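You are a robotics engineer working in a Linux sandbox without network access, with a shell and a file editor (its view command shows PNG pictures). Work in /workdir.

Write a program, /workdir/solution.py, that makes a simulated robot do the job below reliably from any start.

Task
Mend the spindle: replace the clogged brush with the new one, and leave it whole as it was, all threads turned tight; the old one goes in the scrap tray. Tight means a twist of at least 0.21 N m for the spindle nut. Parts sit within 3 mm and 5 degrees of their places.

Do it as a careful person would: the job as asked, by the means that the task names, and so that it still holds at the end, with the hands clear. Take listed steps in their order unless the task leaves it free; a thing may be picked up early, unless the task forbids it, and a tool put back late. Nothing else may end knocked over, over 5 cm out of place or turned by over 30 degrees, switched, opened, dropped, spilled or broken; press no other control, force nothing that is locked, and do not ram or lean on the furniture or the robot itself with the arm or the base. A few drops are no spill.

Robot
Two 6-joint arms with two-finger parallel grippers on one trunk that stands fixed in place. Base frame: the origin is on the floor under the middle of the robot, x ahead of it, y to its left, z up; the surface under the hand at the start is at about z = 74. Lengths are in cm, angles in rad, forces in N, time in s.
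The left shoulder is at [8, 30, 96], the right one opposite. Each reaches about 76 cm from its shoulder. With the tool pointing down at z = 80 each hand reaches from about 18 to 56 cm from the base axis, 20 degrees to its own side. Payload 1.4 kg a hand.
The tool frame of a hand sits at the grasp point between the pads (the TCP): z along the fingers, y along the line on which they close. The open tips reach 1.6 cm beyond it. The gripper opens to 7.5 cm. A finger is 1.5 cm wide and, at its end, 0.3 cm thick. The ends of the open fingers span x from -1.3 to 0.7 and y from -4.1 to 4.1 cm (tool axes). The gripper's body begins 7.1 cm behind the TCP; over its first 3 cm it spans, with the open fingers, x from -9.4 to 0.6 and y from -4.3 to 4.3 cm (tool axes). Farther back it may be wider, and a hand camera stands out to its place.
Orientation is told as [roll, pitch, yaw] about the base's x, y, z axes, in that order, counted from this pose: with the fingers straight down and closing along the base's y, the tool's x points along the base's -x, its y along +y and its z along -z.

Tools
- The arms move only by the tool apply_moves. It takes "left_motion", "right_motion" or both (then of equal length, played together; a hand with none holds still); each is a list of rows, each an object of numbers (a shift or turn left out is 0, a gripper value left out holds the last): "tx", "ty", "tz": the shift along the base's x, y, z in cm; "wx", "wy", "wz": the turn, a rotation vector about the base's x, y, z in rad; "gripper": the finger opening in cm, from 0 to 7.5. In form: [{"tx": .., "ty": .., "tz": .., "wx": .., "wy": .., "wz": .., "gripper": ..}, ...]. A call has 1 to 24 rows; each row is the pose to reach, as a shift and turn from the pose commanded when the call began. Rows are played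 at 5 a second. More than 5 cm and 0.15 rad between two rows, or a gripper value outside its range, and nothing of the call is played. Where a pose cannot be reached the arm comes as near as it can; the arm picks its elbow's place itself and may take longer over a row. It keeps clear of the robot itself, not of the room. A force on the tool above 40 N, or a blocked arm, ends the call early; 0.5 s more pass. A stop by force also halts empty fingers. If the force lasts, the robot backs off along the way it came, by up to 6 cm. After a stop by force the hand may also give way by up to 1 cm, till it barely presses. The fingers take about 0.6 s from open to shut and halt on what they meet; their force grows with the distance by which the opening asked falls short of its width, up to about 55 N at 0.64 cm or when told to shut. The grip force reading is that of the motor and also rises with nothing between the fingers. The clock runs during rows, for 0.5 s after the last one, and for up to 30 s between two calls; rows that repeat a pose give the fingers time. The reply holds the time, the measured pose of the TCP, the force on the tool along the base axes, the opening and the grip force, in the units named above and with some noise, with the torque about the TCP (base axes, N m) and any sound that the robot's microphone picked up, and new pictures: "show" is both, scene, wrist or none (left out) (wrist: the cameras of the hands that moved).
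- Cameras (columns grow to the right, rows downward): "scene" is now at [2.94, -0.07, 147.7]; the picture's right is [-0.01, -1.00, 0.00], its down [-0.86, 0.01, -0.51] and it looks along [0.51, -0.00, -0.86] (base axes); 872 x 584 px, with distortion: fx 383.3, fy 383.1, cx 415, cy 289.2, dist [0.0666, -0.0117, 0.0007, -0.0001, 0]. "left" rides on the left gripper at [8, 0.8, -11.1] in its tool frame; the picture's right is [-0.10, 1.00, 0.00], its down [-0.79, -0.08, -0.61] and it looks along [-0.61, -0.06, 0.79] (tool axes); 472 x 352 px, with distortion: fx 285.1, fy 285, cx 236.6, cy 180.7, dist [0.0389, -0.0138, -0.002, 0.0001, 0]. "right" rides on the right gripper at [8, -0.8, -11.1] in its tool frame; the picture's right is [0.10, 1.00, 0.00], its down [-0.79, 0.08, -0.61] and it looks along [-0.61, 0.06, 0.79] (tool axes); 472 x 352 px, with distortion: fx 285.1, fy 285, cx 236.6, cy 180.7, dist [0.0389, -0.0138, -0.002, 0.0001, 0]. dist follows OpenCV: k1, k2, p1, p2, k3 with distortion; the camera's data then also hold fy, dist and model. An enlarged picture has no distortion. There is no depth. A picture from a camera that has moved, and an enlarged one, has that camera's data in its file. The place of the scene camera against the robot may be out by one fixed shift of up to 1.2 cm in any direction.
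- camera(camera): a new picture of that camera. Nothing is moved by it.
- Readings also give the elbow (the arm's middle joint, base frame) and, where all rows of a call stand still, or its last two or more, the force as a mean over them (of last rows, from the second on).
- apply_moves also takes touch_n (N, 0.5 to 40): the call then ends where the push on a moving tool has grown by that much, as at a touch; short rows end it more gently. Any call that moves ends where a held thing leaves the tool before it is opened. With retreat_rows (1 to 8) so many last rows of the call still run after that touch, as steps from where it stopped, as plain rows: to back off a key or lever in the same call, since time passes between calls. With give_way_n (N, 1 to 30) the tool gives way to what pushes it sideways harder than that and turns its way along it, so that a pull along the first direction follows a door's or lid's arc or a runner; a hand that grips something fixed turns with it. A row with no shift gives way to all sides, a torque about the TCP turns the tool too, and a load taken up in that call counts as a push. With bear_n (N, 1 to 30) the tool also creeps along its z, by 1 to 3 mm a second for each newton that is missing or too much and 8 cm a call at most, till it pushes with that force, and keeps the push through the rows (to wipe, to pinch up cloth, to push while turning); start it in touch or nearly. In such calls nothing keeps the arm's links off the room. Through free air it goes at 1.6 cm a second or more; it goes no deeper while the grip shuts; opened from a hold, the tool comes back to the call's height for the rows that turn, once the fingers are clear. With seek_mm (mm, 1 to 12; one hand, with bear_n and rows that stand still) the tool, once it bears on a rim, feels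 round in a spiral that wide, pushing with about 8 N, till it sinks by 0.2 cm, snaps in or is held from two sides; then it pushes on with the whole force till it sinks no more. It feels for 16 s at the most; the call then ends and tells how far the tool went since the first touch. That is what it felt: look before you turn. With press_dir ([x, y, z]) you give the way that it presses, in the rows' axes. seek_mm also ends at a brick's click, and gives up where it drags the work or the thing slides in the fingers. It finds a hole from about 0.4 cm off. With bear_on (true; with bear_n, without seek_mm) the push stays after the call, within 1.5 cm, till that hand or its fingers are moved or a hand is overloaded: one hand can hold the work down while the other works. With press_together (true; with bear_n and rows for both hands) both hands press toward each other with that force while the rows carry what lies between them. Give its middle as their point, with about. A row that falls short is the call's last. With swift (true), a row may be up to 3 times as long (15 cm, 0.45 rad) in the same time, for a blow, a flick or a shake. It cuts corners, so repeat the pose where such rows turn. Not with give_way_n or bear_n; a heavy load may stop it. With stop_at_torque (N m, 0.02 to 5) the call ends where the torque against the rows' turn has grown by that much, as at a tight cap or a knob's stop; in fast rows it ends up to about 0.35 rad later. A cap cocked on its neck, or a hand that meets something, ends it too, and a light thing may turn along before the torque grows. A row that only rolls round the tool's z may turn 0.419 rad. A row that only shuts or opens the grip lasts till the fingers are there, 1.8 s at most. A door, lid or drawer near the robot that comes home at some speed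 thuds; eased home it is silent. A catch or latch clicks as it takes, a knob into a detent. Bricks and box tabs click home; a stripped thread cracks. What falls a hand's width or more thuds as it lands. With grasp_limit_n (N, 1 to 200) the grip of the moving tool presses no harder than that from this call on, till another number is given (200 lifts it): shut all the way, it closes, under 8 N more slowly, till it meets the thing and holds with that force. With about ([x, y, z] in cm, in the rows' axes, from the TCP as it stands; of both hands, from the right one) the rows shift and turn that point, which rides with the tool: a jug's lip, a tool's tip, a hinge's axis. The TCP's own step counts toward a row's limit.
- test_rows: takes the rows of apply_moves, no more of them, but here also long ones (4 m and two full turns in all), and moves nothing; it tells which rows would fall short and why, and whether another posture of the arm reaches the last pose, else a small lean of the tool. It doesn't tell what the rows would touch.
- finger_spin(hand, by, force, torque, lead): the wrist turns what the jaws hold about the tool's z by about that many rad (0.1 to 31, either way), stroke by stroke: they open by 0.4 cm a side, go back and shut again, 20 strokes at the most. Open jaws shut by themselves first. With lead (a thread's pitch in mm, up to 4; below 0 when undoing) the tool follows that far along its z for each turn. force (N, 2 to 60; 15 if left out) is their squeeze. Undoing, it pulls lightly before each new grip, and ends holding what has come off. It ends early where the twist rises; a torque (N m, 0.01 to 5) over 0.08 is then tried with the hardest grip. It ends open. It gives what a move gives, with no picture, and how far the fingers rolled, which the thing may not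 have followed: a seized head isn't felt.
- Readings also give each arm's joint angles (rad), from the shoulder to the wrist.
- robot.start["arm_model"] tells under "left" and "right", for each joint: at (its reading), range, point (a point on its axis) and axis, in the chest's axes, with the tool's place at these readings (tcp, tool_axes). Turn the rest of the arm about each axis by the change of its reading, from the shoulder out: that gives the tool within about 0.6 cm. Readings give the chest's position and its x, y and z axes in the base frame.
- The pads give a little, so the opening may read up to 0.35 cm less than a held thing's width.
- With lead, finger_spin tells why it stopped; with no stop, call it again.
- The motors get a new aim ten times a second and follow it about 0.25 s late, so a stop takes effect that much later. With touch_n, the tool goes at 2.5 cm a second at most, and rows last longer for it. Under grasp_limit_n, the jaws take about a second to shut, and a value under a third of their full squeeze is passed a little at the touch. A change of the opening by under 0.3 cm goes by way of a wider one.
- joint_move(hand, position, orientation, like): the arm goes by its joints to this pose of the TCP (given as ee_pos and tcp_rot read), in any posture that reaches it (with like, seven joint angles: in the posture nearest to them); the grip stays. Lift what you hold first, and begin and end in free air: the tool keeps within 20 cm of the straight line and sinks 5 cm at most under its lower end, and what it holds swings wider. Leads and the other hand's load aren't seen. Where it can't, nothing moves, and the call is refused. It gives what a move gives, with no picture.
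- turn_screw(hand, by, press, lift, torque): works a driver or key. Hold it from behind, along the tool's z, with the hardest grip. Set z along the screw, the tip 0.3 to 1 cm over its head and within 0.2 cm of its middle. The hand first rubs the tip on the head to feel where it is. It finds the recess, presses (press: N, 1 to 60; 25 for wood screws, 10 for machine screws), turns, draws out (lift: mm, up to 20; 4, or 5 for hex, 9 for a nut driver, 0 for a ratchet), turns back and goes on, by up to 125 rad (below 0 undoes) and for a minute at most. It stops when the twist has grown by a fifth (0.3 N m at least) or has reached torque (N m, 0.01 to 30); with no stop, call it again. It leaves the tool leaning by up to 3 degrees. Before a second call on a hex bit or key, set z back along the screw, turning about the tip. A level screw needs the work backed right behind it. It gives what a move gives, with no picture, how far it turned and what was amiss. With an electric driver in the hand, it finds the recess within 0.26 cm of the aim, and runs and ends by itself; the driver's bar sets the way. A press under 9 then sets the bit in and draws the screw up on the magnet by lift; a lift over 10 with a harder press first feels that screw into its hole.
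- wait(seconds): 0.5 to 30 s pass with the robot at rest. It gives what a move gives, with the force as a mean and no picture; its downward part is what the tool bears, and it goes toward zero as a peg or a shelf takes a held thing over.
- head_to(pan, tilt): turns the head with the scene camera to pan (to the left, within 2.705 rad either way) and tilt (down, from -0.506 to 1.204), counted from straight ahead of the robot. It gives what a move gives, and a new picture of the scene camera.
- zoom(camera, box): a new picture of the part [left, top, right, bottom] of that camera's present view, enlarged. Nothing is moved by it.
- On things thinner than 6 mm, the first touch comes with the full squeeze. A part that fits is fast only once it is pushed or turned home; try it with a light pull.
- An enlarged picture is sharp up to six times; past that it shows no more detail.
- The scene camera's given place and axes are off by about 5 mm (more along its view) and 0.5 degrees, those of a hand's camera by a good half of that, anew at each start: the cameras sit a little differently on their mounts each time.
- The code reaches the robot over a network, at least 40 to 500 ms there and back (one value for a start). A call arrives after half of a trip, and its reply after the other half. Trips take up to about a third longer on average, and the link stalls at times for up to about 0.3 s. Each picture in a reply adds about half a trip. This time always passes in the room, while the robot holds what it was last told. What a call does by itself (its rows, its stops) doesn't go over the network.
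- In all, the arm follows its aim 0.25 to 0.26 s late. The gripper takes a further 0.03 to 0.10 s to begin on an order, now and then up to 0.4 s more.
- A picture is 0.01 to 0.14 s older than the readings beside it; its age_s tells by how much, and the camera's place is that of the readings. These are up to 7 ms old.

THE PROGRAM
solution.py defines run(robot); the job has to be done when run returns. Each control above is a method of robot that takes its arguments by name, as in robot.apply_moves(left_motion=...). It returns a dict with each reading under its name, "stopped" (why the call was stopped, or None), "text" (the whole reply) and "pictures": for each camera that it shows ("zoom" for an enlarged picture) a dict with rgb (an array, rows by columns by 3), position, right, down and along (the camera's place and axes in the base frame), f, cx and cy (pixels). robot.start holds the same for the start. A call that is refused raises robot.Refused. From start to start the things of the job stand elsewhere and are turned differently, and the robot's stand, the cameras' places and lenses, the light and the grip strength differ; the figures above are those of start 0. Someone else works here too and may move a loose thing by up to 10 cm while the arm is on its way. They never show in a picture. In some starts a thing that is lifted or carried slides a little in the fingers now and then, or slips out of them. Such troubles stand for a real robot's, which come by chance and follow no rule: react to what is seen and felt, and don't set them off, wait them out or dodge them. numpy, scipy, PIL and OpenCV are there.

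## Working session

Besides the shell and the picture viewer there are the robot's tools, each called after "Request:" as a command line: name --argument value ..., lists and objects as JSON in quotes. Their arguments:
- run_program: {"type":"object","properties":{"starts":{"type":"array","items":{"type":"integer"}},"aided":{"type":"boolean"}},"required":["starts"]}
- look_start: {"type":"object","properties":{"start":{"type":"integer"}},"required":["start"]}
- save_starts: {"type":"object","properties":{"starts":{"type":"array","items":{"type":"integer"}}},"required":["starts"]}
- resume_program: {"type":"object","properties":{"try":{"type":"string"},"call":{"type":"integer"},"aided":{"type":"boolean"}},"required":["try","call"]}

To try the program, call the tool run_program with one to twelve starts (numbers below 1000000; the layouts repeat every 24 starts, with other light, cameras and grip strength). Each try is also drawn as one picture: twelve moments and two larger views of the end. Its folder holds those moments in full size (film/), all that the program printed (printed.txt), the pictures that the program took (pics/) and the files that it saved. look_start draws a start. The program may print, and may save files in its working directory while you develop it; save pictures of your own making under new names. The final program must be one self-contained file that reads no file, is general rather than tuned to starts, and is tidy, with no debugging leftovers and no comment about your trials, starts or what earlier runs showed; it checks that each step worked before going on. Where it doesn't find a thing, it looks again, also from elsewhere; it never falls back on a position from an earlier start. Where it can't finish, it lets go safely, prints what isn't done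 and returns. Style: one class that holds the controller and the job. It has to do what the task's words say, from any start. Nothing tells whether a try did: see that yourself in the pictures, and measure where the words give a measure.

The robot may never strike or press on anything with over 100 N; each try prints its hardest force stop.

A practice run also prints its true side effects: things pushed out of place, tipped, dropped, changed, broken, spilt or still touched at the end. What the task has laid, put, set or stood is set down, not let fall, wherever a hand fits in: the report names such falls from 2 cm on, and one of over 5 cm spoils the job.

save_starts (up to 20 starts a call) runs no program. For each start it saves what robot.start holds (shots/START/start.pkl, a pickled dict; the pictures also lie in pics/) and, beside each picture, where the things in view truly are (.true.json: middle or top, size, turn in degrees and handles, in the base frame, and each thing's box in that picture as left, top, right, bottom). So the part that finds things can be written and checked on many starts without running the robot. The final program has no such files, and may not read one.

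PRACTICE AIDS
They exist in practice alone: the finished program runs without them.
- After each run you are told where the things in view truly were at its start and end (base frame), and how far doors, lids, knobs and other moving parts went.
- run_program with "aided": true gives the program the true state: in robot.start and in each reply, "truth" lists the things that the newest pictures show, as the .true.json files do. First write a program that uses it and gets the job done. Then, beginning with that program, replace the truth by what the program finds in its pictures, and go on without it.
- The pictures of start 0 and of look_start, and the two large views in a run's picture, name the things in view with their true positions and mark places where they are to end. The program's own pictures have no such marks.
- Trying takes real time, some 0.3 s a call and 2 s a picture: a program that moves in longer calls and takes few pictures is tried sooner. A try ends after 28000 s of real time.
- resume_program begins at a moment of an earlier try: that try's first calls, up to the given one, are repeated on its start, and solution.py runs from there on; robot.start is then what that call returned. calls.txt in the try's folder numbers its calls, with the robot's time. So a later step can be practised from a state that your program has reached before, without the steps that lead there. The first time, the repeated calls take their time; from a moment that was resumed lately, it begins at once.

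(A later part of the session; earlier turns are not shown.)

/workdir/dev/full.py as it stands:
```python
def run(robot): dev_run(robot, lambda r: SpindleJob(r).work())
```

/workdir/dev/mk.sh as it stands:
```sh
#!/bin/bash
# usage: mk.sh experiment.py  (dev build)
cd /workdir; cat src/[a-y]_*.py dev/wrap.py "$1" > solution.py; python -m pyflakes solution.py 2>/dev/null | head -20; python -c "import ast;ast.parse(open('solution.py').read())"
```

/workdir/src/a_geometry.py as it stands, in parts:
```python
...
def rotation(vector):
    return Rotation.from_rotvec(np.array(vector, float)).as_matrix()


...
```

```bash
cd /workdir && cat src/f_*.py src/g_*.py
```

```text
# ---------------------------------------------------------------------------- the job

PITCH, THREAD_LENGTH = 0.125, 0.75
TIGHT_ENOUGH, TIGHTEN_TO = 0.33, 0.45
FULL_GRIP = 200
TRAY_FLOOR = 0.4


class Setback(Exception):
    """A step did not work as planned; the job looks around and carries on from what it sees."""


def part(name, body, width, height, seat, hold_at, place="spindle"):
    """A part that the fingertips hold hold_at above its underside; its seat is on the spindle."""
    return SimpleNamespace(name=name, shape=body, width=width, height=height, seat=seat, hold_at=hold_at,
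                           opening=min(WIDE_OPEN, width + 2.6), place=place, pose=None)


class SpindleJob:
    def __init__(self, robot):
        self.robot = robot
        self.readings = dict(robot.start)
        self.arms = [self.describe_arm(name) for name in ("left", "right")]
        self.nut = part("spindle nut", NUT_SHAPE, 2.75, 1.6, 14.3, 0.55)
        self.flange = part("clamp flange", FLANGE_SHAPE, 4.1, 1.1, 13.2, 0.4)
        self.old = part("clogged brush", BRUSH_SHAPE, 5.43, 4.0, 9.2, 1.2)
        self.new = part("new brush", BRUSH_SHAPE, 5.43, 4.0, 9.2, 1.2, place="table")
        self.parts = [self.nut, self.flange, self.old, self.new]
        self.spindle = self.tray = self.leaflet = self.flat = self.head = None
        self.tight = False

    # ------------------------------------------------------------------------ moving

    def describe_arm(self, name):
        points = np.array(self.readings["arm_model"][name]["point"]) + self.readings["chest position"]
        arm = SimpleNamespace(name=name, base=np.r_[points[0, :2], points[1, 2]], sightings=[],
                              held=None, grip=None, mount_known=False, lens=self.readings["pictures"][name])
        arm.aim = self.reading(arm)
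        arm.mount = arm.given_mount = inverse(arm.aim) @ camera_pose(arm.lens)
        return arm

    def call(self, control, **arguments):
        reply = getattr(self.robot, control)(**arguments)
        self.readings.update(reply)
        return reply

    def reading(self, arm):
        roll, pitch, yaw = self.readings[arm.name + "_tcp_rot"]
        turn = about(2, yaw) @ about(1, pitch) @ about(0, roll) @ FINGERS_DOWN
        return pose(self.readings[arm.name + "_ee_pos"], turn)

    def tool(self, arm):
        return true_pose(arm, self.reading(arm))

    def width(self, arm):
        return self.readings[arm.name + "_grip_width"]

    def twist_felt(self, arm):
        """The torque about the vertical that the hand feels, positive when it is held back tightening."""
        return self.readings[arm.name + "_wrist_torque"][2]

    def play(self, arm, readings, opening=None, **options):
        """Move from the arm's last aim through these readings, one a row.  Tells why it stopped, if it did."""
        size = int(np.ceil(len(readings) / np.ceil(len(readings) / 24)))
        for first in range(0, len(readings), size):
            batch = readings[first:first + size]
            rows = [dict(zip(("tx", "ty", "tz", "wx", "wy", "wz"), map(float, twist_between(arm.aim, row))))
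                    for row in batch]
            if opening is not None:
                rows[0]["gripper"] = float(opening)
            stopped = self.call("apply_moves", **{arm.name + "_motion": rows}, **options)["stopped"]
            arm.aim = self.reading(arm) if stopped else batch[-1]
            if stopped:
                return stopped
        return None

    def glide(self, arm, *tools, pace=3.0, rest=0, **options):
        """Move straight from pose to pose at pace cm a row, then stand still for some rows."""
        arm.aim = self.reading(arm)
        rows = [arm.aim]
        for tool in tools:
            goal = reading_for(arm, tool)
            twist = twist_between(rows[-1], goal)
            length = max(np.linalg.norm(twist[:3]) / pace, np.linalg.norm(twist[3:]) / 0.14)
            rows += list(straight(rows[-1], goal, eased(length)))
        return self.play(arm, rows[1:] + rows[-1:] * rest, **options)

    def nudge(self, arm, shift, pace=0.5, rest=2, **options):
        """Shift the arm's aim, keeping whatever load it has."""
        shares = eased(np.linalg.norm(shift) / pace)
        rows = [shifted(arm.aim, share * np.asarray(shift)) for share in shares]
        return self.play(arm, rows + rows[-1:] * rest, **options)

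    def settle(self, arm, tool, within=0.12, tries=4):
        """Work the soft, sticking joints up to a pose."""
        for _ in range(tries):
            miss = twist_between(self.tool(arm), tool)
            if max(np.linalg.norm(miss[:2]), abs(miss[2]) / 1.5, 6 * np.linalg.norm(miss[3:])) < within:
                break
            if self.glide(arm, tool, pace=1.0, rest=2):
                raise Setback("the hand met something")

    def open_hand(self, arm, opening):
        self.play(arm, [arm.aim] * 2, opening)
        arm.held = None

    def shut_hand(self, arm, thing, force):
        self.play(arm, [arm.aim] * 3, 0, grasp_limit_n=force)
        if not self.feels(arm, thing):
            raise Setback(f"the fingers did not shut on the {thing.name}")

    def feels(self, arm, thing):
        return -0.45 < self.width(arm) - thing.width < 0.3

    def gaps(self, tools, balls, taking=None):
        """Least distance of balls that ride on the tool from each thing in the room."""
        points = balls[:, :3] @ np.swapaxes(tools[..., :3, :3], -1, -2) + tools[..., None, :3, 3]
        height = points[..., 2] - TABLE

        def post(frame, radius, top):
            return np.maximum(np.linalg.norm(points[..., :2] - frame[:2, 3], axis=-1) - radius, height - top)

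        def box(frame, body):
            return (abs(carry(inverse(frame), points)[..., :2]) - body.plate[:2]).max(-1)

        others = [each for each in self.parts if each is not taking]
        column = [(4.0, 6.8), (2.0, 9.2), (0.6, SHAFT_TIP)]
        column += [(each.width / 2, each.seat + each.height) for each in others if each.place == "spindle"]
        gaps = [np.maximum(points[..., 0] - STAND_EDGE, points[..., 2] - STAND_TOP),
                np.maximum(box(self.spindle, SPINDLE), height - 1.6),
                np.min([post(self.spindle, *level) for level in column], axis=0)]
        gaps += [post(each.pose, each.width / 2, each.pose[2, 3] - TABLE + each.height)
                 for each in others if each.place in ("table", "tray") and each.pose is not None]
        if self.tray is not None:
            gaps.append(np.maximum(abs(box(self.tray, TRAY_SHAPE) + 0.15) - 0.15, height - 3.2))
        if self.leaflet is not None:
            local = carry(inverse(self.leaflet.pose), points)
            face = height * np.sin(LEAFLET_LEAN) - (local[..., 0] + 0.7) * np.cos(LEAFLET_LEAN)
            gaps.append(np.max([face, height - 27, abs(local[..., 1]) - self.leaflet.half], axis=0))
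        return np.stack([(gap - balls[:, 3]).min(-1) for gap in gaps], axis=-1)

    def slack(self, arm, tools):
        return posture(arm.base, reading_for(arm, tools)).slack

    def travel(self, arm, goal, opening=None, rest=0):
        """Go to a pose by the best of a family of ways that lead up, across and down."""
        start, balls = self.tool(arm), hand_balls(max(self.width(arm), opening or 0))
        if arm.held:
            underside = cylinder(arm.grip, arm.held.width / 2 - 0.5, 0.5, 0.5)[:16:2]
            underside = np.vstack([underside, underside.mean(0)])
            balls = np.vstack([balls, np.c_[underside, np.full(len(underside), 0.5)]])
        ends = np.array([start, goal])
        least_gap = min(0.5, self.gaps(ends, balls).min() - 0.2)
        least_slack = min(0.0, self.slack(arm, ends).min() - 0.01)

        def raised(tool, height, pull):
            back = (arm.base - tool[:3, 3]) * [1, 1, 0]
            return shifted(tool, UP * max(0, height - tool[2, 3]) + pull * back / np.linalg.norm(back))

        ways = [[goal]] + [[raised(start, height, pulls[0]), raised(goal, height, pulls[1]), goal]
                           for height in TABLE + np.array([8, 12, 16, 19, 22, 25])
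                           for pulls in ((0, 0), (0, 5), (5, 0), (5, 5), (0, 12), (12, 0), (12, 12))]
        best, lowest = None, np.inf
        for way in ways:
            legs = list(zip([start] + way, way))
            lengths = np.array([np.linalg.norm(b[:3, 3] - a[:3, 3]) for a, b in legs])
            if lengths.sum() > lowest:
                continue
            tools = np.concatenate([straight(a, b, np.arange(1, count + 1) / count)
                                    for (a, b), count in zip(legs, 1 + np.ceil(lengths / 1.2))])
            gaps = self.gaps(tools, balls)
            cost = lengths.sum() + 2 * (np.maximum(0, 2.5 - gaps) ** 2).sum()
            if cost < lowest and gaps.min() > least_gap and self.slack(arm, tools[::3]).min() > least_slack:
                best, lowest = way, cost
        if best is None:
            raise Setback("there is no clear way for the hand")
        way = [tool for tool, after in zip(best, best[1:]) if not np.allclose(tool, after, atol=0.01)
               and not np.allclose(tool, start, atol=0.01)] + [goal]
        stopped = self.glide(arm, *way, pace=2.5 if arm.held else 3.5, rest=rest, opening=opening)
        if stopped:
            raise Setback(f"the hand was stopped on its way ({stopped})")

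    def park(self, arm):
        heading = np.sign(arm.base[1]) * 30 * DEG
        goal = hand_over(arm.base + about(2, heading) @ [23, 0, 0], heading, 10 * DEG)
        if np.linalg.norm(self.tool(arm)[:3, 3] - goal[:3, 3]) < 4:
            return
        if self.spindle is None:
            self.glide(arm, goal, pace=4.0)
        else:
            self.travel(arm, goal)

    # ------------------------------------------------------------------------ seeing

    def enlarge(self, camera, lens, frame, point, width):
        """An undistorted picture that shows about so many cm around a point."""
        size = np.array(np.shape(lens["rgb"])[1::-1])
        local = carry(inverse(frame), point)
        half = size / size[0] * np.clip(lens["f"] * width / local[2], size[0] / 6, size[0]) / 2
        middle = np.clip([lens["cx"], lens["cy"]] + lens["f"] * local[:2] / local[2], half, size - half)
        box = [int(round(value)) for value in np.r_[middle - half, middle + half]]
        return self.call("zoom", camera=camera, box=box)["pictures"]["zoom"]

    def head_view(self, point, width):
        picture = self.enlarge("scene", self.head, camera_pose(self.head), point, width)
        return make_view(picture, camera_pose(picture))

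    def hand_view(self, arm, point, width, mask=True):
        """The hand camera's view of a point, with the tool's pose at that moment."""
        picture = self.enlarge(arm.name, arm.lens, self.tool(arm) @ arm.mount, point, width)
        reading = camera_pose(picture) @ inverse(arm.given_mount)
        tool = true_pose(arm, reading)
        view = make_view(picture, tool @ arm.mount)
        view.tool, view.reading = tool, reading
        for block in hand_blocks(self.width(arm)) if mask else ():
            cover(view, carry(tool, block))
        return view

    def learn_mount(self, arm):
        """Find where the camera truly sits on the hand from how it sees the open fingers."""
        if arm.mount_known:
            return
        view = self.hand_view(arm, self.tool(arm)[:3, 3], 16, mask=False)
        edges = finger_edges(self.width(arm))
        found = fit(view, lambda eye: edges, view.tool, spread(0.3, 0.25 * DEG), view.tool[:3, 3])
        if found.support > 0.65:
            arm.mount, arm.mount_known = inverse(found.pose) @ view.pose, True

    def shaft_point(self, height):
        return carry(self.spindle, [0, 0, height])

    def spindle_shape(self, but=None):
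        return stacked(SPINDLE, [each for each in self.parts if each.place == "spindle" and each is not but])

    def sight_spindle(self, arm, view, but=None):
        """Correct the arm's readings by where its camera sees the spindle.  Gives the fit, if any."""
        error, prior = expected_error(arm, view.reading), error_doubt(arm, view.reading) + spread(0.1, 0.4 * DEG)
        found = fit_shape(view, self.spindle_shape(but), self.spindle, prior, view.tool[:3, 3])
        if found.support < 0.5:
            return None
        firmness = np.linalg.inv(found.cov) - np.linalg.inv(prior)
        measured = twist_between(view.reading, self.spindle @ inverse(found.pose) @ view.tool)
        evidence = np.linalg.inv(found.cov) @ (measured - error) + firmness @ error
        soften = np.linalg.inv(np.eye(6) + firmness @ spread(0.03, 0.08 * DEG))
        add_sighting(arm, view.reading, soften @ firmness, soften @ evidence)
        return found

    def heading_to(self, arm, point):
        return float(np.arctan2(point[1] - arm.base[1], point[0] - arm.base[0]))

    def ready(self, arm):
        """Have the other arm out of the way, and this one's errors known from looks at the spindle."""
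        for other in self.arms:
            if other is not arm:
                self.park(other)
        looks = [(0, 22, 9, 21), (-55, 16, 6, 19), (55, 16, 6, 19), (0, 35, 12, 14), (-30, 30, 10, 18), (30, 30, 10, 18)]
        ahead = self.heading_to(arm, self.spindle[:3, 3])
        for aside, tilt, back, height in looks:
            if len(arm.sightings) >= 3:
                return
            heading = ahead + aside * DEG
            goal = hand_over(self.shaft_point(height) - about(2, heading) @ [back, 0, 0], heading, tilt * DEG)
            while self.slack(arm, goal) < 0.05 and np.linalg.norm(goal[:2, 3] - arm.base[:2]) > 30:
                goal = shifted(goal, about(2, ahead) @ [-1, 0, 0])
            if self.slack(arm, goal) > 0 and self.gaps(goal, hand_balls(WIDE_OPEN)).min() > 2:
                self.travel(arm, goal, WIDE_OPEN, rest=2)
                self.learn_mount(arm)
                if arm.mount_known:
                    self.sight_spindle(arm, self.hand_view(arm, self.shaft_point(9), 40))
        if len(arm.sightings) < 2:
            raise Setback(f"the {arm.name} hand's camera did not find the spindle")

    def find_loose(self, arm, thing):
        """Find a standing part under the open hand."""
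        view = self.hand_view(arm, carry(thing.pose, [0, 0, thing.height / 2]), thing.width + 7)
        found = fit_shape(view, thing.shape, thing.pose, spread([0.6, 0.6, 0.12], 0.5 * DEG), thing.pose[:3, 3])
        if found.support < 0.55:
            raise Setback(f"the {thing.name} is not where it was")
        thing.pose = pose(found.pose[:3, 3])

    def find_tray(self, arm):
        view = self.hand_view(arm, self.tray[:3, 3], 28)
        view = without(view, cylinder(view.tool @ arm.grip, arm.held.width / 2 + 0.3, 0, arm.held.height))
        prior = spread([0.7, 0.7, 0.15], [0.3 * DEG, 0.3 * DEG, 3 * DEG])
        found = max((fit_shape(view, TRAY_SHAPE, self.tray @ pose([0, 0, 0], about(2, turn)), prior, self.tray[:3, 3])
                     for turn in (0, np.pi / 2)), key=lambda each: each.support)
        if found.support < 0.5:
            raise Setback("the scrap tray is not where it was")
        self.tray = pose(found.pose[:3, 3], about(2, np.arctan2(found.pose[1, 0], found.pose[0, 0])))

    def inspect_grip(self, arm):
        """See how the held part lies between the fingers."""
        thing = arm.held
        if not self.feels(arm, thing):
            raise Setback(f"the {thing.name} has left the fingers")
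        view = self.hand_view(arm, carry(self.tool(arm) @ arm.grip, [0, 0, thing.height / 2]), thing.width + 5)
        axes = block_diag(view.tool[:3, :3], view.tool[:3, :3])
        prior = axes @ spread([0.25, 0.06, 0.25], [1 * DEG, 4 * DEG, 1 * DEG]) @ axes.T
        found = fit_shape(view, thing.shape, view.tool @ arm.grip, prior, carry(view.tool, FINGERTIP))
        if found.support < 0.45:
            raise Setback(f"the {thing.name} does not lie in the fingers as it should")
        arm.grip = inverse(view.tool) @ found.pose

    def height_over_seat(self, arm, thing, expected=0.0):
        """Look at the spindle and tell how high a part on its shaft is above its seat."""
        view = self.hand_view(arm, self.shaft_point(thing.seat - 1), 17)
        frame = shifted(self.spindle, UP * (thing.seat + expected))
        rest = without(view, cylinder(frame, thing.width / 2 + 0.2, -0.3, thing.height + 0.4))
        seen = self.sight_spindle(arm, rest, but=thing)
        if seen is None:
            raise Setback("the hand's camera did not find the spindle")
        frame = seen.pose @ pose([0, 0, thing.seat + expected])
        found = fit_shape(view, thing.shape, frame, spread([0.02, 0.02, 0.35], 0.7 * DEG), frame[:3, 3])
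        if found.support < 0.45:
            raise Setback(f"the {thing.name} is not seen on the shaft")
        return expected + found.twist[2]

    def survey(self):
        """With both arms out of the way, find the spindle, the tray and the new brush."""
        for arm in self.arms:
            self.park(arm)
        self.head = self.call("head_to", pan=0.0, tilt=1.05)["pictures"]["scene"]
        self.flat = flat = table_map(self.head_view([40, 0, TABLE], 105))
        self.leaflet = find_leaflet(flat)
        free = ~behind(self.leaflet, flat.eye)
        for cells in sorted(patches(flat.green & free, 50), key=lambda cells: abs(cells[:, 1].mean())):
            if self.spindle is not None:
                break
            middle, _, angle = cv2.minAreaRect(cells.astype(np.float32))
            guess = pose(footing(flat, np.array(middle), 0.8), about(2, ((angle + 45) % 90 - 45) * DEG))
            view = self.head_view(carry(guess, [0, 0, 7]), 36)
            found = fit_shape(view, self.spindle_shape(), guess, spread([0.6, 0.6, 0.01], [1e-4, 1e-4, 3 * DEG]), guess[:3, 3])
            if found.support > 0.5:
                self.spindle = found.pose
        for cells in patches(flat.yellow & free, 60)[:1]:
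            middle, _, angle = cv2.minAreaRect(cells.astype(np.float32))
            self.tray = pose(footing(flat, np.array(middle), 1.8), about(2, angle * DEG))
        if self.new.place == "table":
            for cells in patches(flat.red & free, 8)[:1]:
                self.new.pose = pose(footing(flat, cells.mean(0), 2.0))
```

```bash
cd /workdir && cat src/h_*.py
```

```text
    # ------------------------------------------------------------------------ planning

    def site(self, thing, place, spot=None):
        """Where a part stands at a place, and how far it has to rise from there to be clear."""
        if place == "spindle":
            return SimpleNamespace(point=self.shaft_point(thing.seat), rise=SHAFT_TIP + 0.9 - thing.seat)
        if place == "tray":
            return SimpleNamespace(point=carry(self.tray, [0, 0, TRAY_FLOOR]) if spot is None else spot, rise=5.0)
        return SimpleNamespace(point=spot, rise=thing.height - thing.hold_at + 2.2)

    def site_of(self, thing):
        return self.site(thing, thing.place, None if thing.place == "spindle" else thing.pose[:3, 3])

    def stance(self, arm, thing, grip, site):
        """Cost and tool pose of the best heading for a hand that has a part so in its grip at a site."""
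        aside = np.arange(-90, 91, 10) * DEG
        hand = inverse(grip)
        ahead = self.heading_to(arm, site.point) - np.arctan2(-hand[0, 1], hand[1, 1])
        tools = pose(site.point, about(2, ahead + aside)) @ hand
        column = np.array([shifted(tools, UP * share * site.rise) for share in (0, 0.5, 1)])
        slack = self.slack(arm, column).min(0)
        gaps = self.gaps(column, hand_balls(thing.opening), thing).min(0)
        cost = aside ** 2 + 2 * (np.maximum(0, 1.6 - gaps) ** 2).sum(-1) + 15 * np.maximum(0, 0.15 - slack)
        cost[(slack < 0.02) | (gaps.min(-1) < 0)] = np.inf
        return cost.min(), tools[cost.argmin()]

    def plan(self, thing, *sites, steepest=35):
        """The arm and grip that serve best at all these sites, or None."""
        best = None
        for arm in self.arms:
            for tilt in (12, 16, 20, 25, 30, 35):
                grip = inverse(hand_over(UP * thing.hold_at, 0.0, tilt * DEG))
                cost = ((tilt - 12) / 10) ** 2 + (1.0 if not arm.sightings else 0.0)
                cost += sum(self.stance(arm, thing, grip, site)[0] for site in sites)
                if tilt <= steepest and cost < (best.cost if best else np.inf):
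                    best = SimpleNamespace(cost=cost, arm=arm, grip=grip)
        return best

    def free_spots(self):
        """Spots on the mat with room for a part and the open hand, the handiest first."""
        mat = cv2.morphologyEx(self.flat.mat.astype(np.uint8), cv2.MORPH_CLOSE, np.ones((7, 7)))
        mat[behind(self.leaflet, self.flat.eye)] = 0
        room = CELL * cv2.distanceTransform(np.pad(mat, 1), cv2.DIST_L2, 5)[1:-1, 1:-1]
        for each in self.parts:
            if each.place == "table" and each.pose is not None:
                room = np.minimum(room, np.hypot(MAP_X - each.pose[0, 3], MAP_Y - each.pose[1, 3]) - each.width / 2)
        spots = np.dstack([MAP_X, MAP_Y, 0 * MAP_X + TABLE, room])[::8, ::8].reshape(-1, 4)
        spots = spots[spots[:, 3] > 3.5]
        cost = 0.25 * np.linalg.norm(spots[:, :3] - self.spindle[:3, 3], axis=1) + np.maximum(0, 7.5 - spots[:, 3])
        return spots[np.argsort(cost), :3]

    def way_station(self, thing, onward, steepest):
        """A free spot to which a part can be taken and from which it can go on to the onward site."""
        best = None
        for spot in self.free_spots()[:60]:
            site = self.site(thing, "table", spot)
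            there = self.plan(thing, self.site_of(thing), site)
            further = there and self.plan(thing, site, onward, steepest=steepest)
            if further:
                return there, site
        raise Setback(f"there is no place within reach for the {thing.name}")

    # ------------------------------------------------------------------------ handling

    def reach_for(self, arm, thing, grip):
        """Bring the open fingers around a part, looking at it on the way."""
        self.ready(arm)
        for _ in range(3):
            site = self.site_of(thing)
            cost, tool = self.stance(arm, thing, grip, site)
            if cost == np.inf:
                raise Setback(f"the {thing.name} is out of the {arm.name} hand's reach")
            self.travel(arm, shifted(tool, UP * site.rise), thing.opening, rest=2)
            if thing.place == "spindle":
                height = self.height_over_seat(arm, thing)
                tool = shifted(tool, UP * height)
                break
            self.find_loose(arm, thing)
            shift = thing.pose[:3, 3] - site.point
            tool = shifted(tool, shift)
            if np.linalg.norm(shift) < 1.2:
                break
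        over = tool.copy()
        over[2, 3] = self.tool(arm)[2, 3]
        if self.glide(arm, over, shifted(tool, UP * 0.15), pace=1.2, rest=2):
            raise Setback(f"the hand met something over the {thing.name}")
        self.settle(arm, tool)
        return tool

    def lift(self, arm, thing, standing, rise):
        """With the fingers shut on a part that stands at a point, take it straight up."""
        tool = self.tool(arm)
        arm.held, arm.grip = thing, inverse(tool) @ pose(standing)
        thing.place = "hand"
        stopped = self.glide(arm, shifted(tool, UP * rise), pace=1.0, rest=2)
        if stopped:
            raise Setback(f"the {thing.name} did not come up ({stopped})")
        self.inspect_grip(arm)

    def take(self, arm, thing, grip):
        self.reach_for(arm, thing, grip)
        site = self.site_of(thing)
        self.shut_hand(arm, thing, 30)
        self.lift(arm, thing, site.point, site.rise + 0.2)

    def hover(self, arm, site):
        """Carry the held part to above a site and see how it lies in the fingers."""
        cost, tool = self.stance(arm, arm.held, arm.grip, site)
        if cost == np.inf:
            raise Setback(f"the hand cannot bring the {arm.held.name} to its place")
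        self.travel(arm, shifted(tool, UP * site.rise), rest=2)
        self.inspect_grip(arm)

    def upright_at(self, arm, point):
        """The tool pose, headed as now, that has the held part upright on a point."""
        held = self.tool(arm) @ arm.grip
        return pose(point, rotation(np.cross(held[:3, 2], UP)) @ held[:3, :3]) @ inverse(arm.grip)

    def set_down(self, arm, place, site):
        """Stand the held part on the table or in the tray, let go and rise."""
        thing = arm.held
        self.hover(arm, site)
        if place == "tray":
            self.find_tray(arm)
            site = self.site(thing, "tray")
        tool = self.upright_at(arm, site.point)
        if self.glide(arm, shifted(tool, UP * site.rise), shifted(tool, UP * 0.6), pace=1.2, rest=2):
            raise Setback(f"the {thing.name} met something on its way down")
        self.glide(arm, shifted(tool, UP * -0.35), pace=0.4, rest=2)
        standing = (self.tool(arm) @ arm.grip)[:3, 3]
        if standing[2] > site.point[2] + 0.8:
            raise Setback(f"the {thing.name} did not come down")
        self.open_hand(arm, thing.width + 1.6)
        thing.place, thing.pose = place, pose(np.r_[standing[:2], site.point[2]])
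        self.glide(arm, shifted(self.tool(arm), UP * site.rise), pace=1.5)

    def slide_on(self, arm):
        """Line the held part up with the shaft and slide it down as far as it goes."""
        thing = arm.held
        site = self.site(thing, "spindle")
        stop = thing.seat + (THREAD_LENGTH if thing is self.nut else 0)
        self.hover(arm, site)
        for attempt in range(5):
            view = self.hand_view(arm, self.shaft_point(12), 20)
            view = without(view, cylinder(view.tool @ arm.grip, thing.width / 2 + 0.3, -0.1, thing.height))
            if not self.sight_spindle(arm, view):
                raise Setback("the hand's camera did not find the spindle")
            aside = about(2, attempt * np.pi / 2) @ [0.15 * (attempt > 0), 0, 0]
            tool = self.upright_at(arm, self.shaft_point(SHAFT_TIP) + aside)
            self.settle(arm, shifted(tool, UP * 0.4), within=0.08, tries=6)
            self.nudge(arm, UP * -1.3, pace=0.3)
            depth = SHAFT_TIP - carry(inverse(self.spindle) @ self.tool(arm), arm.grip[:3, 3])[2]
            self.inspect_grip(arm)
            depth = SHAFT_TIP - carry(inverse(self.spindle) @ self.tool(arm), arm.grip[:3, 3])[2]
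            if depth > 0.3:
                break
            self.glide(arm, shifted(tool, UP * 0.9), pace=0.6, rest=2)
            self.inspect_grip(arm)
        else:
            raise Setback(f"the {thing.name} did not go onto the shaft")
        self.glide(arm, shifted(self.upright_at(arm, self.shaft_point(stop)), UP * -0.4), pace=0.6, rest=2)
        left = carry(inverse(self.spindle) @ self.tool(arm), arm.grip[:3, 3])[2] - stop
        if left > 0.5:
            raise Setback(f"the {thing.name} stuck on the shaft")

    def leave_on_shaft(self, arm):
        thing = arm.held
        self.open_hand(arm, thing.opening)
        thing.place = "spindle"
        self.glide(arm, shifted(self.tool(arm), UP * self.site_of(thing).rise), pace=1.5, rest=2)
        if self.height_over_seat(arm, thing) > 0.2:
            raise Setback(f"the {thing.name} is not down on its seat")

    # ------------------------------------------------------------------------ the nut

    def nut_pose(self, rise, heading, tilt):
        return hand_over(self.shaft_point(self.nut.seat + self.nut.hold_at) + np.multiply.outer(rise, UP), heading, tilt)

    def sweep(self, arm):
        """The tilt and the range of headings with which an arm can turn the nut farthest."""
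        ahead, aside = self.heading_to(arm, self.spindle[:3, 3]), np.arange(-80, 81, 5) * DEG
        best = None
        for tilt in np.array([12, 16, 20, 25]) * DEG:
            tools = np.array([self.nut_pose(rise, ahead + aside, tilt) for rise in (0.0, THREAD_LENGTH + 0.5)])
            gaps = self.gaps(tools, hand_balls(4.2), self.nut)
            fine = ((self.slack(arm, tools) > 0.05) & (np.delete(gaps, 2, -1).min(-1) > 1)).all(0)
            runs = np.split(np.arange(len(aside)), np.flatnonzero(~fine))
            run = max((each[fine[each]] for each in runs), key=len)
            merit = len(run) - 15 * tilt
            if len(run) > 6 and (best is None or merit > best.merit):
                best = SimpleNamespace(merit=merit, tilt=tilt, low=ahead + aside[run[0]], high=ahead + aside[run[-1]])
        if best is None:
            raise Setback(f"the {arm.name} hand cannot turn the nut")
        return best

    def hand_heading(self, arm):
        tool = self.tool(arm)
        return float(np.arctan2(-tool[0, 1], tool[1, 1]))

    def swing(self, arm, start, end, rises, tilt, pace, **options):
        """Turn the hand about the shaft from one heading to another, from one rise of the nut to another."""
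        shares = eased(abs(end - start) / pace)
        tools = self.nut_pose(rises[0] + shares * (rises[1] - rises[0]), start + shares * (end - start), tilt)
        rows = list(reading_for(arm, tools))
        return self.play(arm, rows + rows[-1:], swift=pace > 0.14, **options)

    def regrip(self, arm, heading, rise, tilt, force):
        """Let go of the nut, swing round to a heading and take hold again."""
        self.open_hand(arm, self.nut.width + 1.4)
        arm.aim = self.reading(arm)
        now = heading + wrap(self.hand_heading(arm) - heading)
        if abs(now - heading) > 0.1 and self.swing(arm, now, heading, (rise, rise), tilt, 0.33):
            raise Setback("the hand met something at the nut")
        self.settle(arm, self.nut_pose(rise, heading, tilt), within=0.2, tries=3)
        self.shut_hand(arm, self.nut, force)

    def unscrew(self, arm):
        """Turn the nut off its thread and lift it clear of the shaft."""
        self.ready(arm)
        sweep = self.sweep(arm)
        heading = (sweep.low + sweep.high) / 2
        self.travel(arm, self.nut_pose(2.2, heading, sweep.tilt), self.nut.opening, rest=2)
        rise = self.height_over_seat(arm, self.nut, THREAD_LENGTH / 2)
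        self.glide(arm, self.nut_pose(rise + 0.1, heading, sweep.tilt), pace=1.0, rest=1)
        lead = PITCH * (sweep.high - sweep.low) / (2 * np.pi)
        self.tight = False
        for _ in range(6):
            for _ in range(max(1, int(np.ceil((THREAD_LENGTH + 0.02 - rise) / lead)))):
                self.regrip(arm, sweep.low, rise, sweep.tilt, FULL_GRIP if rise < 0.05 else 30)
                if self.swing(arm, sweep.low, sweep.high, (rise, rise + lead), sweep.tilt, 0.28):
                    raise Setback("the hand was stopped while it turned the nut")
                rise += lead
            rise = min(rise, THREAD_LENGTH)
            self.swing(arm, sweep.high, sweep.high, (rise, rise), sweep.tilt, 0.28)
            before = self.tool(arm)
            self.nudge(arm, UP * 0.9, pace=0.3)
            if self.tool(arm)[2, 3] - before[2, 3] > 0.35:
                self.nudge(arm, UP * -0.4, pace=0.3)
                self.regrip(arm, heading, rise, sweep.tilt, 30)
                self.lift(arm, self.nut, self.shaft_point(self.nut.seat + rise), self.site_of(self.nut).rise - rise + 0.2)
                return
            self.nudge(arm, UP * -0.9, pace=0.3)
            self.open_hand(arm, self.nut.opening)
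            rise = self.height_over_seat(arm, self.nut, rise)
        raise Setback("the nut did not come off")

    def screw_down(self, arm):
        """Run the nut down from where it rests on the shaft, and tighten it."""
        sweep = self.sweep(arm)
        lead = PITCH * (sweep.high - sweep.low) / (2 * np.pi)
        self.open_hand(arm, self.nut.opening)
        self.nut.place = "spindle"
        rise = self.height_over_seat(arm, self.nut, THREAD_LENGTH)
        for stroke in range(30):
            self.regrip(arm, sweep.high, rise, sweep.tilt, 30)
            press = 0.3 if rise > THREAD_LENGTH - 0.15 else 0.0
            stopped = self.swing(arm, sweep.high, sweep.low, (rise - press, rise - press - lead), sweep.tilt, 0.28, stop_at_torque=0.2)
            resisted = stopped or self.twist_felt(arm) > 0.22
            rise = max(0.0, rise - lead)
            if resisted or stroke % 4 == 3:
                self.open_hand(arm, self.nut.opening)
                rise = self.height_over_seat(arm, self.nut, rise)
                if resisted and rise < 0.1:
                    break
        else:
            raise Setback("the nut did not run down")
        heading = (sweep.low + sweep.high) / 2 + 0.3
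        self.regrip(arm, heading, 0.0, sweep.tilt, FULL_GRIP)
        most = 0.0
        for _ in range(16):
            self.swing(arm, heading, heading - 0.05, (0, 0), sweep.tilt, 0.05)
            heading -= 0.05
            most = max(most, self.twist_felt(arm))
            if most > TIGHTEN_TO:
                break
        self.tight = most > TIGHT_ENOUGH
        print(f"The nut took a twist of {most:.2f} N m.")
        arm.held = self.nut
        self.leave_on_shaft(arm)

    # ------------------------------------------------------------------------ the steps

    def take_off(self, thing):
        """Take a part off the shaft and stand it on the mat."""
        plan, site = self.way_station(thing, self.site(thing, "spindle"), 20)
        if thing is self.nut:
            self.unscrew(plan.arm)
        else:
            self.take(plan.arm, thing, plan.grip)
        self.set_down(plan.arm, "table", site)

    def bring(self, thing, place):
        """Bring a part to the tray or onto the shaft, or to a spot from which the other arm can."""
        goal, steepest = self.site(thing, place), 35 if place == "tray" else 25
        plan = self.plan(thing, self.site_of(thing), goal, steepest=steepest)
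        if plan is None:
            plan, goal = self.way_station(thing, goal, steepest)
            place = "table"
        self.take(plan.arm, thing, plan.grip)
        if place != "spindle":
            self.set_down(plan.arm, place, goal)
            return
        self.slide_on(plan.arm)
        if thing is self.nut:
            self.screw_down(plan.arm)
        else:
            self.leave_on_shaft(plan.arm)

    def step(self):
        """Do the next thing that is missing.  False when nothing is."""
        if self.old.place == "spindle" and self.nut.place == "spindle":
            self.take_off(self.nut)
        elif self.old.place == "spindle" and self.flange.place == "spindle":
            self.take_off(self.flange)
        elif self.old.place != "tray":
            self.bring(self.old, "tray")
        elif self.new.place != "spindle":
            self.bring(self.new, "spindle")
        elif self.flange.place != "spindle":
            self.bring(self.flange, "spindle")
        elif self.nut.place != "spindle":
            self.bring(self.nut, "spindle")
        else:
            return False
        return True

    def work(self):
        for arm in self.arms:
            self.learn_mount(arm)
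        self.survey()
        while self.step():
            pass
        self.survey()
```

View /workdir/start0/pics/000_scene.png

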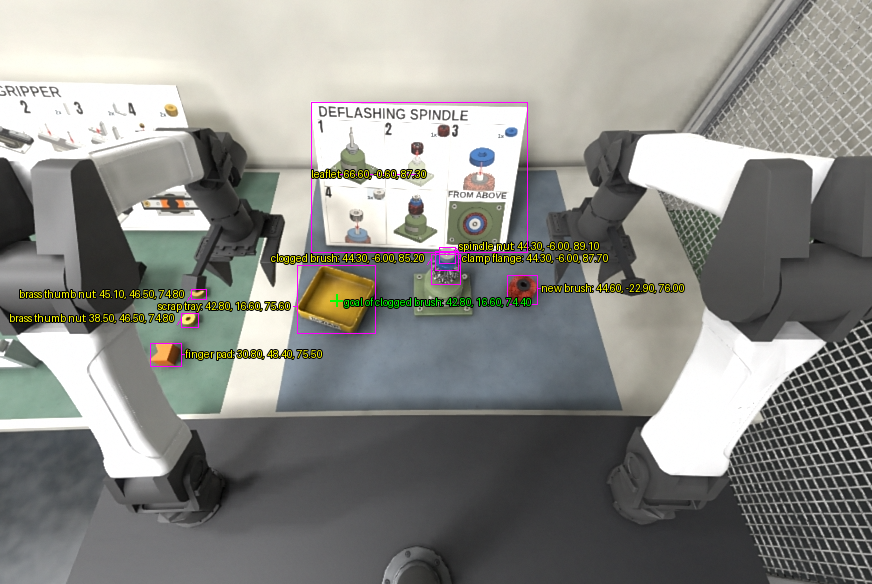

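Request:
run_program --starts '[0,3,6,13]' --aided true

```text
start 0: the program ran to its end; ended at 7 s after 7 calls; force stops 0; side effects: none; picture: runs/011_start0/film.png
truly, at the start (base frame, cm): new brush middle [44.6, -22.9, 76.0], turned 61.0 degrees; clamp flange middle [44.3, -6.0, 87.7], turned -90.0 degrees; spindle nut middle [44.3, -6.0, 89.1], turned -90.0 degrees; clogged brush middle [44.3, -6.0, 85.2], turned -90.0 degrees; scrap top [42.8, 16.6, 74.4], turned -110.0 degrees; scrap tray middle [42.8, 16.6, 75.6], turned -110.0 degrees; brass thumb nut middle [38.5, 46.5, 74.8], turned -90.0 degrees; brass thumb nut middle [45.1, 46.5, 74.8], turned -90.0 degrees; finger pad middle [30.8, 48.4, 75.5], turned -90.0 degrees; leaflet middle [66.6, -0.6, 87.3], turned -93.0 degrees
truly, at the end (base frame, cm): new brush middle [44.6, -22.9, 76.0], turned 61.0 degrees; clamp flange middle [44.3, -6.0, 87.7], turned -90.0 degrees; spindle nut middle [44.3, -6.0, 89.1], turned -90.0 degrees; clogged brush middle [44.3, -6.0, 85.2], turned -90.0 degrees; scrap top [42.8, 16.6, 74.4], turned -110.0 degrees; finger pad middle [30.8, 48.4, 75.5], turned -90.0 degrees; brass thumb nut middle [38.5, 46.5, 74.8], turned -90.0 degrees; gripper finger middle [30.8, 58.9, 78.0], turned -90.0 degrees; brass thumb nut middle [45.1, 46.5, 74.8], turned -90.0 degrees; scrap tray middle [42.8, 16.6, 75.6], turned -110.0 degrees; gripper finger middle [30.8, 77.1, 78.0], turned 90.0 degrees
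CRASH ValueError('Expected `rot_vec` to have shape (3,) or (N, 3), got (3, 19, 3)')   File "scipy/spatial/transform/_rotation.pyx", line 1280, in scipy.spatial.transform._rotation.Rotation.from_rotvec

DEV real 12 s cpu 1 s calls 7

start 3: the program ran to its end; ended at 10 s after 7 calls; force stops 0; side effects: none; picture: runs/011_start3/film.png
truly, at the start (base frame, cm): new brush middle [47.4, -21.3, 76.0], turned 13.0 degrees; clamp flange middle [39.3, -11.0, 87.7], turned -90.0 degrees; spindle nut middle [39.3, -11.0, 89.1], turned -90.0 degrees; clogged brush middle [39.3, -11.0, 85.2], turned -90.0 degrees; scrap top [33.9, 11.5, 74.4], turned -117.0 degrees; brass thumb nut middle [40.1, 41.5, 74.8], turned -90.0 degrees; brass thumb nut middle [33.5, 41.5, 74.8], turned -90.0 degrees; finger pad middle [25.8, 43.4, 75.5], turned -90.0 degrees; scrap tray middle [33.9, 11.5, 75.6], turned -117.0 degrees; leaflet middle [65.0, -23.4, 87.3], turned -90.0 degrees; gripper finger middle [25.8, 53.9, 78.0], turned -90.0 degrees; leaflet middle [67.2, 63.0, 87.3], turned -90.0 degrees; gripper finger middle [25.8, 72.1, 78.0], turned 90.0 degrees
truly, at the end (base frame, cm): new brush middle [47.4, -21.3, 76.0], turned 13.0 degrees; clamp flange middle [39.3, -11.0, 87.7], turned -90.0 degrees; spindle nut middle [39.3, -11.0, 89.1], turned -90.0 degrees; clogged brush middle [39.3, -11.0, 85.2], turned -90.0 degrees; scrap top [33.9, 11.5, 74.4], turned -117.0 degrees; finger pad middle [25.8, 43.4, 75.5], turned -90.0 degrees; brass thumb nut middle [33.5, 41.5, 74.8], turned -90.0 degrees; gripper finger middle [25.8, 53.9, 78.0], turned -90.0 degrees; brass thumb nut middle [40.1, 41.5, 74.8], turned -90.0 degrees; gripper finger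 middle [25.8, 72.1, 78.0], turned 90.0 degrees; scrap tray middle [33.9, 11.5, 75.6], turned -117.0 degrees; leaflet middle [65.0, -23.4, 87.3], turned -90.0 degrees
CRASH ValueError('Expected `rot_vec` to have shape (3,) or (N, 3), got (3, 19, 3)')   File "scipy/spatial/transform/_rotation.pyx", line 1280, in scipy.spatial.transform._rotation.Rotation.from_rotvec

DEV real 13 s cpu 1 s calls 7

start 6: the program ran to its end; ended at 7 s after 7 calls; force stops 0; side effects: none; picture: runs/011_start6/film.png
truly, at the start (base frame, cm): new brush middle [39.4, -11.8, 76.0], turned -140.0 degrees; clamp flange middle [39.3, 4.0, 87.7], turned -90.0 degrees; spindle nut middle [39.3, 4.0, 89.1], turned -90.0 degrees; clogged brush middle [39.3, 4.0, 85.2], turned -90.0 degrees; scrap top [38.3, 20.2, 74.4], turned -71.0 degrees; scrap tray middle [38.3, 20.2, 75.6], turned -71.0 degrees; brass thumb nut middle [40.1, 56.5, 74.8], turned -90.0 degrees; leaflet middle [62.9, 6.0, 87.3], turned -104.0 degrees; gripper finger middle [25.8, 68.9, 78.0], turned -90.0 degrees
truly, at the end (base frame, cm): new brush middle [39.4, -11.8, 76.0], turned -140.0 degrees; clamp flange middle [39.3, 4.0, 87.7], turned -90.0 degrees; spindle nut middle [39.3, 4.0, 89.1], turned -90.0 degrees; clogged brush middle [39.3, 4.0, 85.2], turned -90.0 degrees; scrap top [38.3, 20.2, 74.4], turned -71.0 degrees; finger pad middle [25.8, 58.4, 75.5], turned -90.0 degrees; brass thumb nut middle [33.5, 56.5, 74.8], turned -90.0 degrees; brass thumb nut middle [40.1, 56.5, 74.8], turned -90.0 degrees; scrap tray middle [38.3, 20.2, 75.6], turned -71.0 degrees; gripper finger middle [25.8, 68.9, 78.0], turned -90.0 degrees
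CRASH ValueError('Expected `rot_vec` to have shape (3,) or (N, 3), got (3, 19, 3)')   File "scipy/spatial/transform/_rotation.pyx", line 1280, in scipy.spatial.transform._rotation.Rotation.from_rotvec

DEV real 12 s cpu 1 s calls 7

start 13: the program ran to its end; ended at 8 s after 7 calls; force stops 0; side effects: none; picture: runs/011_start13/film.png
truly, at the start (base frame, cm): new brush middle [33.5, -20.4, 76.0], turned -68.0 degrees; clamp flange middle [39.3, -6.0, 87.7], turned -90.0 degrees; spindle nut middle [39.3, -6.0, 89.1], turned -90.0 degrees; clogged brush middle [39.3, -6.0, 85.2], turned -90.0 degrees; scrap top [33.5, 14.3, 74.4], turned -72.0 degrees; brass thumb nut middle [40.1, 46.5, 74.8], turned -90.0 degrees; scrap tray middle [33.5, 14.3, 75.6], turned -72.0 degrees; brass thumb nut middle [33.5, 46.5, 74.8], turned -90.0 degrees; leaflet middle [57.7, -14.6, 87.3], turned -94.0 degrees; finger pad middle [25.8, 48.4, 75.5], turned -90.0 degrees
truly, at the end (base frame, cm): new brush middle [33.5, -20.4, 76.0], turned -68.0 degrees; clamp flange middle [39.3, -6.0, 87.7], turned -90.0 degrees; spindle nut middle [39.3, -6.0, 89.1], turned -90.0 degrees; clogged brush middle [39.3, -6.0, 85.2], turned -90.0 degrees; scrap top [33.5, 14.3, 74.4], turned -72.0 degrees; finger pad middle [25.8, 48.4, 75.5], turned -90.0 degrees; brass thumb nut middle [33.5, 46.5, 74.8], turned -90.0 degrees; brass thumb nut middle [40.1, 46.5, 74.8], turned -90.0 degrees; gripper finger middle [25.8, 58.9, 78.0], turned -90.0 degrees; scrap tray middle [33.5, 14.3, 75.6], turned -72.0 degrees; gripper finger middle [25.8, 77.1, 78.0], turned 90.0 degrees; leaflet middle [57.7, -14.6, 87.3], turned -94.0 degrees
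CRASH ValueError('Expected `rot_vec` to have shape (3,) or (N, 3), got (3, 19, 3)')   File "scipy/spatial/transform/_rotation.pyx", line 1280, in scipy.spatial.transform._rotation.Rotation.from_rotvec

DEV real 12 s cpu 1 s calls 7
```

```bash
cd /workdir && python - <<'E'
import re
s=open('src/a_geometry.py').read()
s=s.replace('''    return Rotation.from_rotvec(np.array(vector, float)).as_matrix()
''','''    vector = np.array(vector, float)
    return Rotation.from_rotvec(vector.reshape(-1, 3)).as_matrix().reshape(vector.shape + (3,))
''')
open('src/a_geometry.py','w').write(s)
E
cat dev/vt.py dev/lay.py dev/t10.py dev/util.py; ls shots/0 shots/0/pics
```

```text
import sys; sys.path.insert(0,'/workdir/dev')
from util import *
import time
exec(''.join(open(f).read() for f in sorted(glob.glob('/workdir/src/[a-e]_*.py'))))
NS=SimpleNamespace
PARTS=dict(brush=NS(shape=BRUSH_SHAPE,seat=9.2),flange=NS(shape=FLANGE_SHAPE,seat=13.2),nut=NS(shape=NUT_SHAPE,seat=14.3))
def V(p): return make_view(p,camera_pose(p))
def tool(e,h): 
    r=e[h+'_tcp_rot']; return pose(e[h+'_ee_pos'],about(2,r[2])@about(1,r[1])@about(0,r[0])@FINGERS_DOWN)
def draw(v,items,im=None):
    im=v.rgb.copy() if im is None else im
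    im[v.covered>0]=im[v.covered>0]//2+np.array([40,0,40],np.uint8)
    for body,T in items:
        e=body if callable(body) else (lambda eye:outline(body,eye))
        px,n,_=edge_geometry(v,e,T,T[:3,3])
        if not len(px): continue
        o,w=nearest_edges(v,px,n,1.0)
        for a,ww in zip(px,w): cv2.circle(im,tuple(np.round(a*8).astype(int)),8,(0,255,0) if ww>.3 else (255,0,255),-1,8,3)
    return im
import json,glob,numpy as np
def truth(i):
    d={}
    for f in glob.glob(f'/workdir/shots/{i}/pics/*.true.json'):
        for t in json.load(open(f))['things']: d[t['name']]=t
    return d
if __name__=='__main__':
  for i in range(24):
    d=truth(i)
    for j in (i+24,):
        for k,v in truth(j).items(): d.setdefault(k,v)
    g=lambda n:(d[n]['centre'][:2],d[n]['yaw']) if n in d else None
    S=np.array(d['spindle nut']['centre'][:2]) if 'spindle nut' in d else None
    r=lambda n:'L%.0f R%.0f'%tuple(np.hypot(*(np.array(d[n]['centre'][:2])-[6,y])) for y in (30,-30)) if n in d else ''
    print(i,'S',S,r('spindle nut'),'| brush',g('new brush'),r('new brush'),'| tray',g('scrap tray'),r('scrap tray'),'| leaf',g('leaflet'),d['leaflet']['size'] if 'leaflet' in d else '')
from t2 import *
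import lay
exec(open('src/e_survey.py').read())
ims=[]
for i in range(40):
    s=pickle.load(open(f'shots/{i}/start.pkl','rb')); v=V(und(s['pictures']['scene'])); d=lay.truth(i)
    t=time.time(); F=table_map(v); L=find_leaflet(F); free=~behind(L,F.eye)
    lf=[t for f in glob.glob(f'shots/{i}/pics/*scene*.true.json') for t in json.load(open(f))['things'] if t['name']=='leaflet' and t['centre'][1]<40]
    o=f'{i} {time.time()-t:.2f}s'
    if L and lf: o+=' leaf %s %.0f %.0f'%(carry(inverse(L.pose),lf[0]['centre'])[:2].round(1),np.degrees(np.arctan2(L.pose[1,0],L.pose[0,0]))-lf[0]['yaw']-90,L.half)
    for n,m,a,h in (('spindle nut',F.green,40,2.0),('scrap tray',F.yellow,60,1.6),('new brush',F.red,6,2.0)):
        P=patches(m&free,a)
        if not P or n not in d: o+=f' | {n} NONE'; continue
        (c,wh,ang)=cv2.minAreaRect(P[0].astype(np.float32))
        o+=' | %d %.0f %s %s'%(len(P),len(P[0])*CELL**2,(footing(F,P[0].mean(0),h)[:2]-d[n]['centre'][:2]).round(1),(footing(F,np.array(c),h)[:2]-d[n]['centre'][:2]).round(1))
        if n=='scrap tray': o+=' yaw %.0f'%((ang-d[n]['yaw']+45)%90-45)
    print(o)
    im=np.zeros(F.mat.shape+(3,),np.uint8)
    for m,c in ((F.mat,(70,70,90)),(F.white,(255,255,255)),(F.green,(0,200,0)),(F.yellow,(255,220,0)),(F.red,(255,0,0)),(F.blue,(0,0,255))): im[m]=c
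    im[~free]//=2
    ims.append(im[::-1,::-1])
montage(ims[:20],5,'view/a.png')
import pickle,cv2,numpy as np,glob,sys
np.set_printoptions(precision=3,suppress=True,linewidth=200)
def load(run):
    d=glob.glob(f'/workdir/runs/{int(run):03d}_*')[0]
    return pickle.load(open(d+'/log.pkl','rb'))
def pics(log,cam=None):
    out=[]
    for i,e in enumerate(log):
        for c,p in e['pics'].items():
            name=e['kw'].get('camera',c)
            if cam is None or name==cam or (cam=='hand' and name!='scene'): out.append((i,e,p))
    return out
def montage(ims,cols,path,scale=1,labels=None):
    h=max(i.shape[0] for i in ims); w=max(i.shape[1] for i in ims)
    rows=(len(ims)+cols-1)//cols
    M=np.zeros((rows*h,cols*w,3),np.uint8)
    for k,i in enumerate(ims):
        i=np.ascontiguousarray(i).copy()
        cv2.putText(i,str(labels[k] if labels else k),(4,18),0,0.6,(255,255,0),2)
        M[k//cols*h:k//cols*h+i.shape[0],k%cols*w:k%cols*w+i.shape[1]]=i
    if scale!=1: M=cv2.resize(M,None,fx=scale,fy=scale,interpolation=cv2.INTER_AREA)
    cv2.imwrite(path,M[:,:,::-1])
import json
def jpic(path):
    p=json.load(open(path.replace('.png','.json'))); p={k:(np.array(v) if isinstance(v,list) else v) for k,v in p.items()}
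    p['rgb']=cv2.imread(path)[:,:,::-1].copy(); return p
def camR(p):
    M=np.array([p['right'],p['down'],p['along']]).T
    u,s,v=np.linalg.svd(M); return u@v
def ray(p,u,v): return camR(p)@np.array([(u-p['cx'])/p['f'],(v-p['cy'])/p['f'],1])
def onz(p,u,v,z):
    d=ray(p,u,v); return p['position']+d*(z-p['position'][2])/d[2]
def proj(p,X):
    c=(np.asarray(X)-p['position'])@camR(p); return c[...,:2]/c[...,2:]*p['f']+[p['cx'],p['cy']]
def rundir(run):
    r,_,st=str(run).partition(':')
    return sorted(glob.glob(f'/workdir/runs/{int(r):03d}_start'+(st or '*')))[0]
def load2(run,decode=True):
    D=pickle.load(open(rundir(run)+'/log.pkl','rb'))
    for e in D['log'] if decode else ():
        for p in e['pics'].values(): p['rgb']=cv2.imdecode(p['rgb'],1)
    return D
def overlay(D,k,raw=False):
    f=D['fits'][k]; p=list(D['log'][f['pic']]['pics'].values())[0]; im=p['rgb'].copy()
    if not raw:
        c=np.unpackbits(f['covered'])[:im.shape[0]*im.shape[1]].reshape(im.shape[:2])>0
        im[c]=im[c]//2+np.array([40,0,40],np.uint8)
        for a,ww in zip(f['px'],f['w']): cv2.circle(im,tuple(np.round(a*8).astype(int)),8,(0,255,0) if ww>.3 else (255,0,255),-1,8,3)
    return cv2.resize(im,(472,351),interpolation=cv2.INTER_AREA)
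shots/0:
pics
start.pkl

shots/0/pics:
000_left.json
000_left.png
000_left.true.json
000_right.json
000_right.png
000_right.true.json
000_scene.json
000_scene.png
000_scene.true.json
```

```bash
cd /workdir && dev/mk.sh dev/full.py; cat dev/t2.py | head -30; nproc; free -g
```

```text
from vt import *
# finger outline model from all start pictures
from scipy.optimize import least_squares
def und(p):
    K=np.array([[p['f'],0,p['cx']],[0,p['fy'],p['cy']],[0,0,1]]); K2=K.copy(); K2[1,1]=p['f']
    q=dict(p); q['rgb']=cv2.undistort(p['rgb'],K,p['dist'],None,K2); return q
ims=[]
def fingers(m,half):
    P=[];T=[]
    for s in (-1,1):
        pts=[(m[0],half,-1.5),(m[1],half,1.3),(m[1]+.3,half,m[2]),(.3,half,m[2]),(.5,half+m[3],1.45),(.6,half+m[4],.2),(.6,half+m[5],-.3),(.6,half+m[6],-2.5)]
        pts=np.array(pts)*[1,s,1]
        for a,b,n in ((0,1,10),(2,3,5),(4,5,8),(6,7,10)):
            t=(np.arange(n)[:,None]+.5)/n; d=pts[b]-pts[a]
            P.append(pts[a]+t*d); T.append(np.tile(d/np.linalg.norm(d),(n,1)))
    return np.vstack(P),np.vstack(T)
if __name__=='__main__':
  m=np.array([-3.2,-.65,1.6,.18,.4,.55,1.5])
  for i,h in ((0,'right'),(1,'right'),(2,'left'),(3,'left')):
    s=pickle.load(open(f'shots/{i}/start.pkl','rb')); v=V(und(s['pictures'][h])); T=tool(s,h)
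    print(carry(inverse(T),v.pose[:3,3]))
    im=cv2.resize(v.rgb,None,fx=3,fy=3,interpolation=cv2.INTER_CUBIC)
    for a in project(v,carry(T,fingers(m,3.75)[0])): cv2.circle(im,tuple(np.round((a+.5)*3-.5).astype(int)),2,(0,255,0),-1)
    ims.append(im[340:760,280:1180])
  montage(ims,2,'view/a.png')
2
               total        used        free      shared  buff/cache   available
Mem:               3           0           3           0           0           3
Swap:              0           0           0
```

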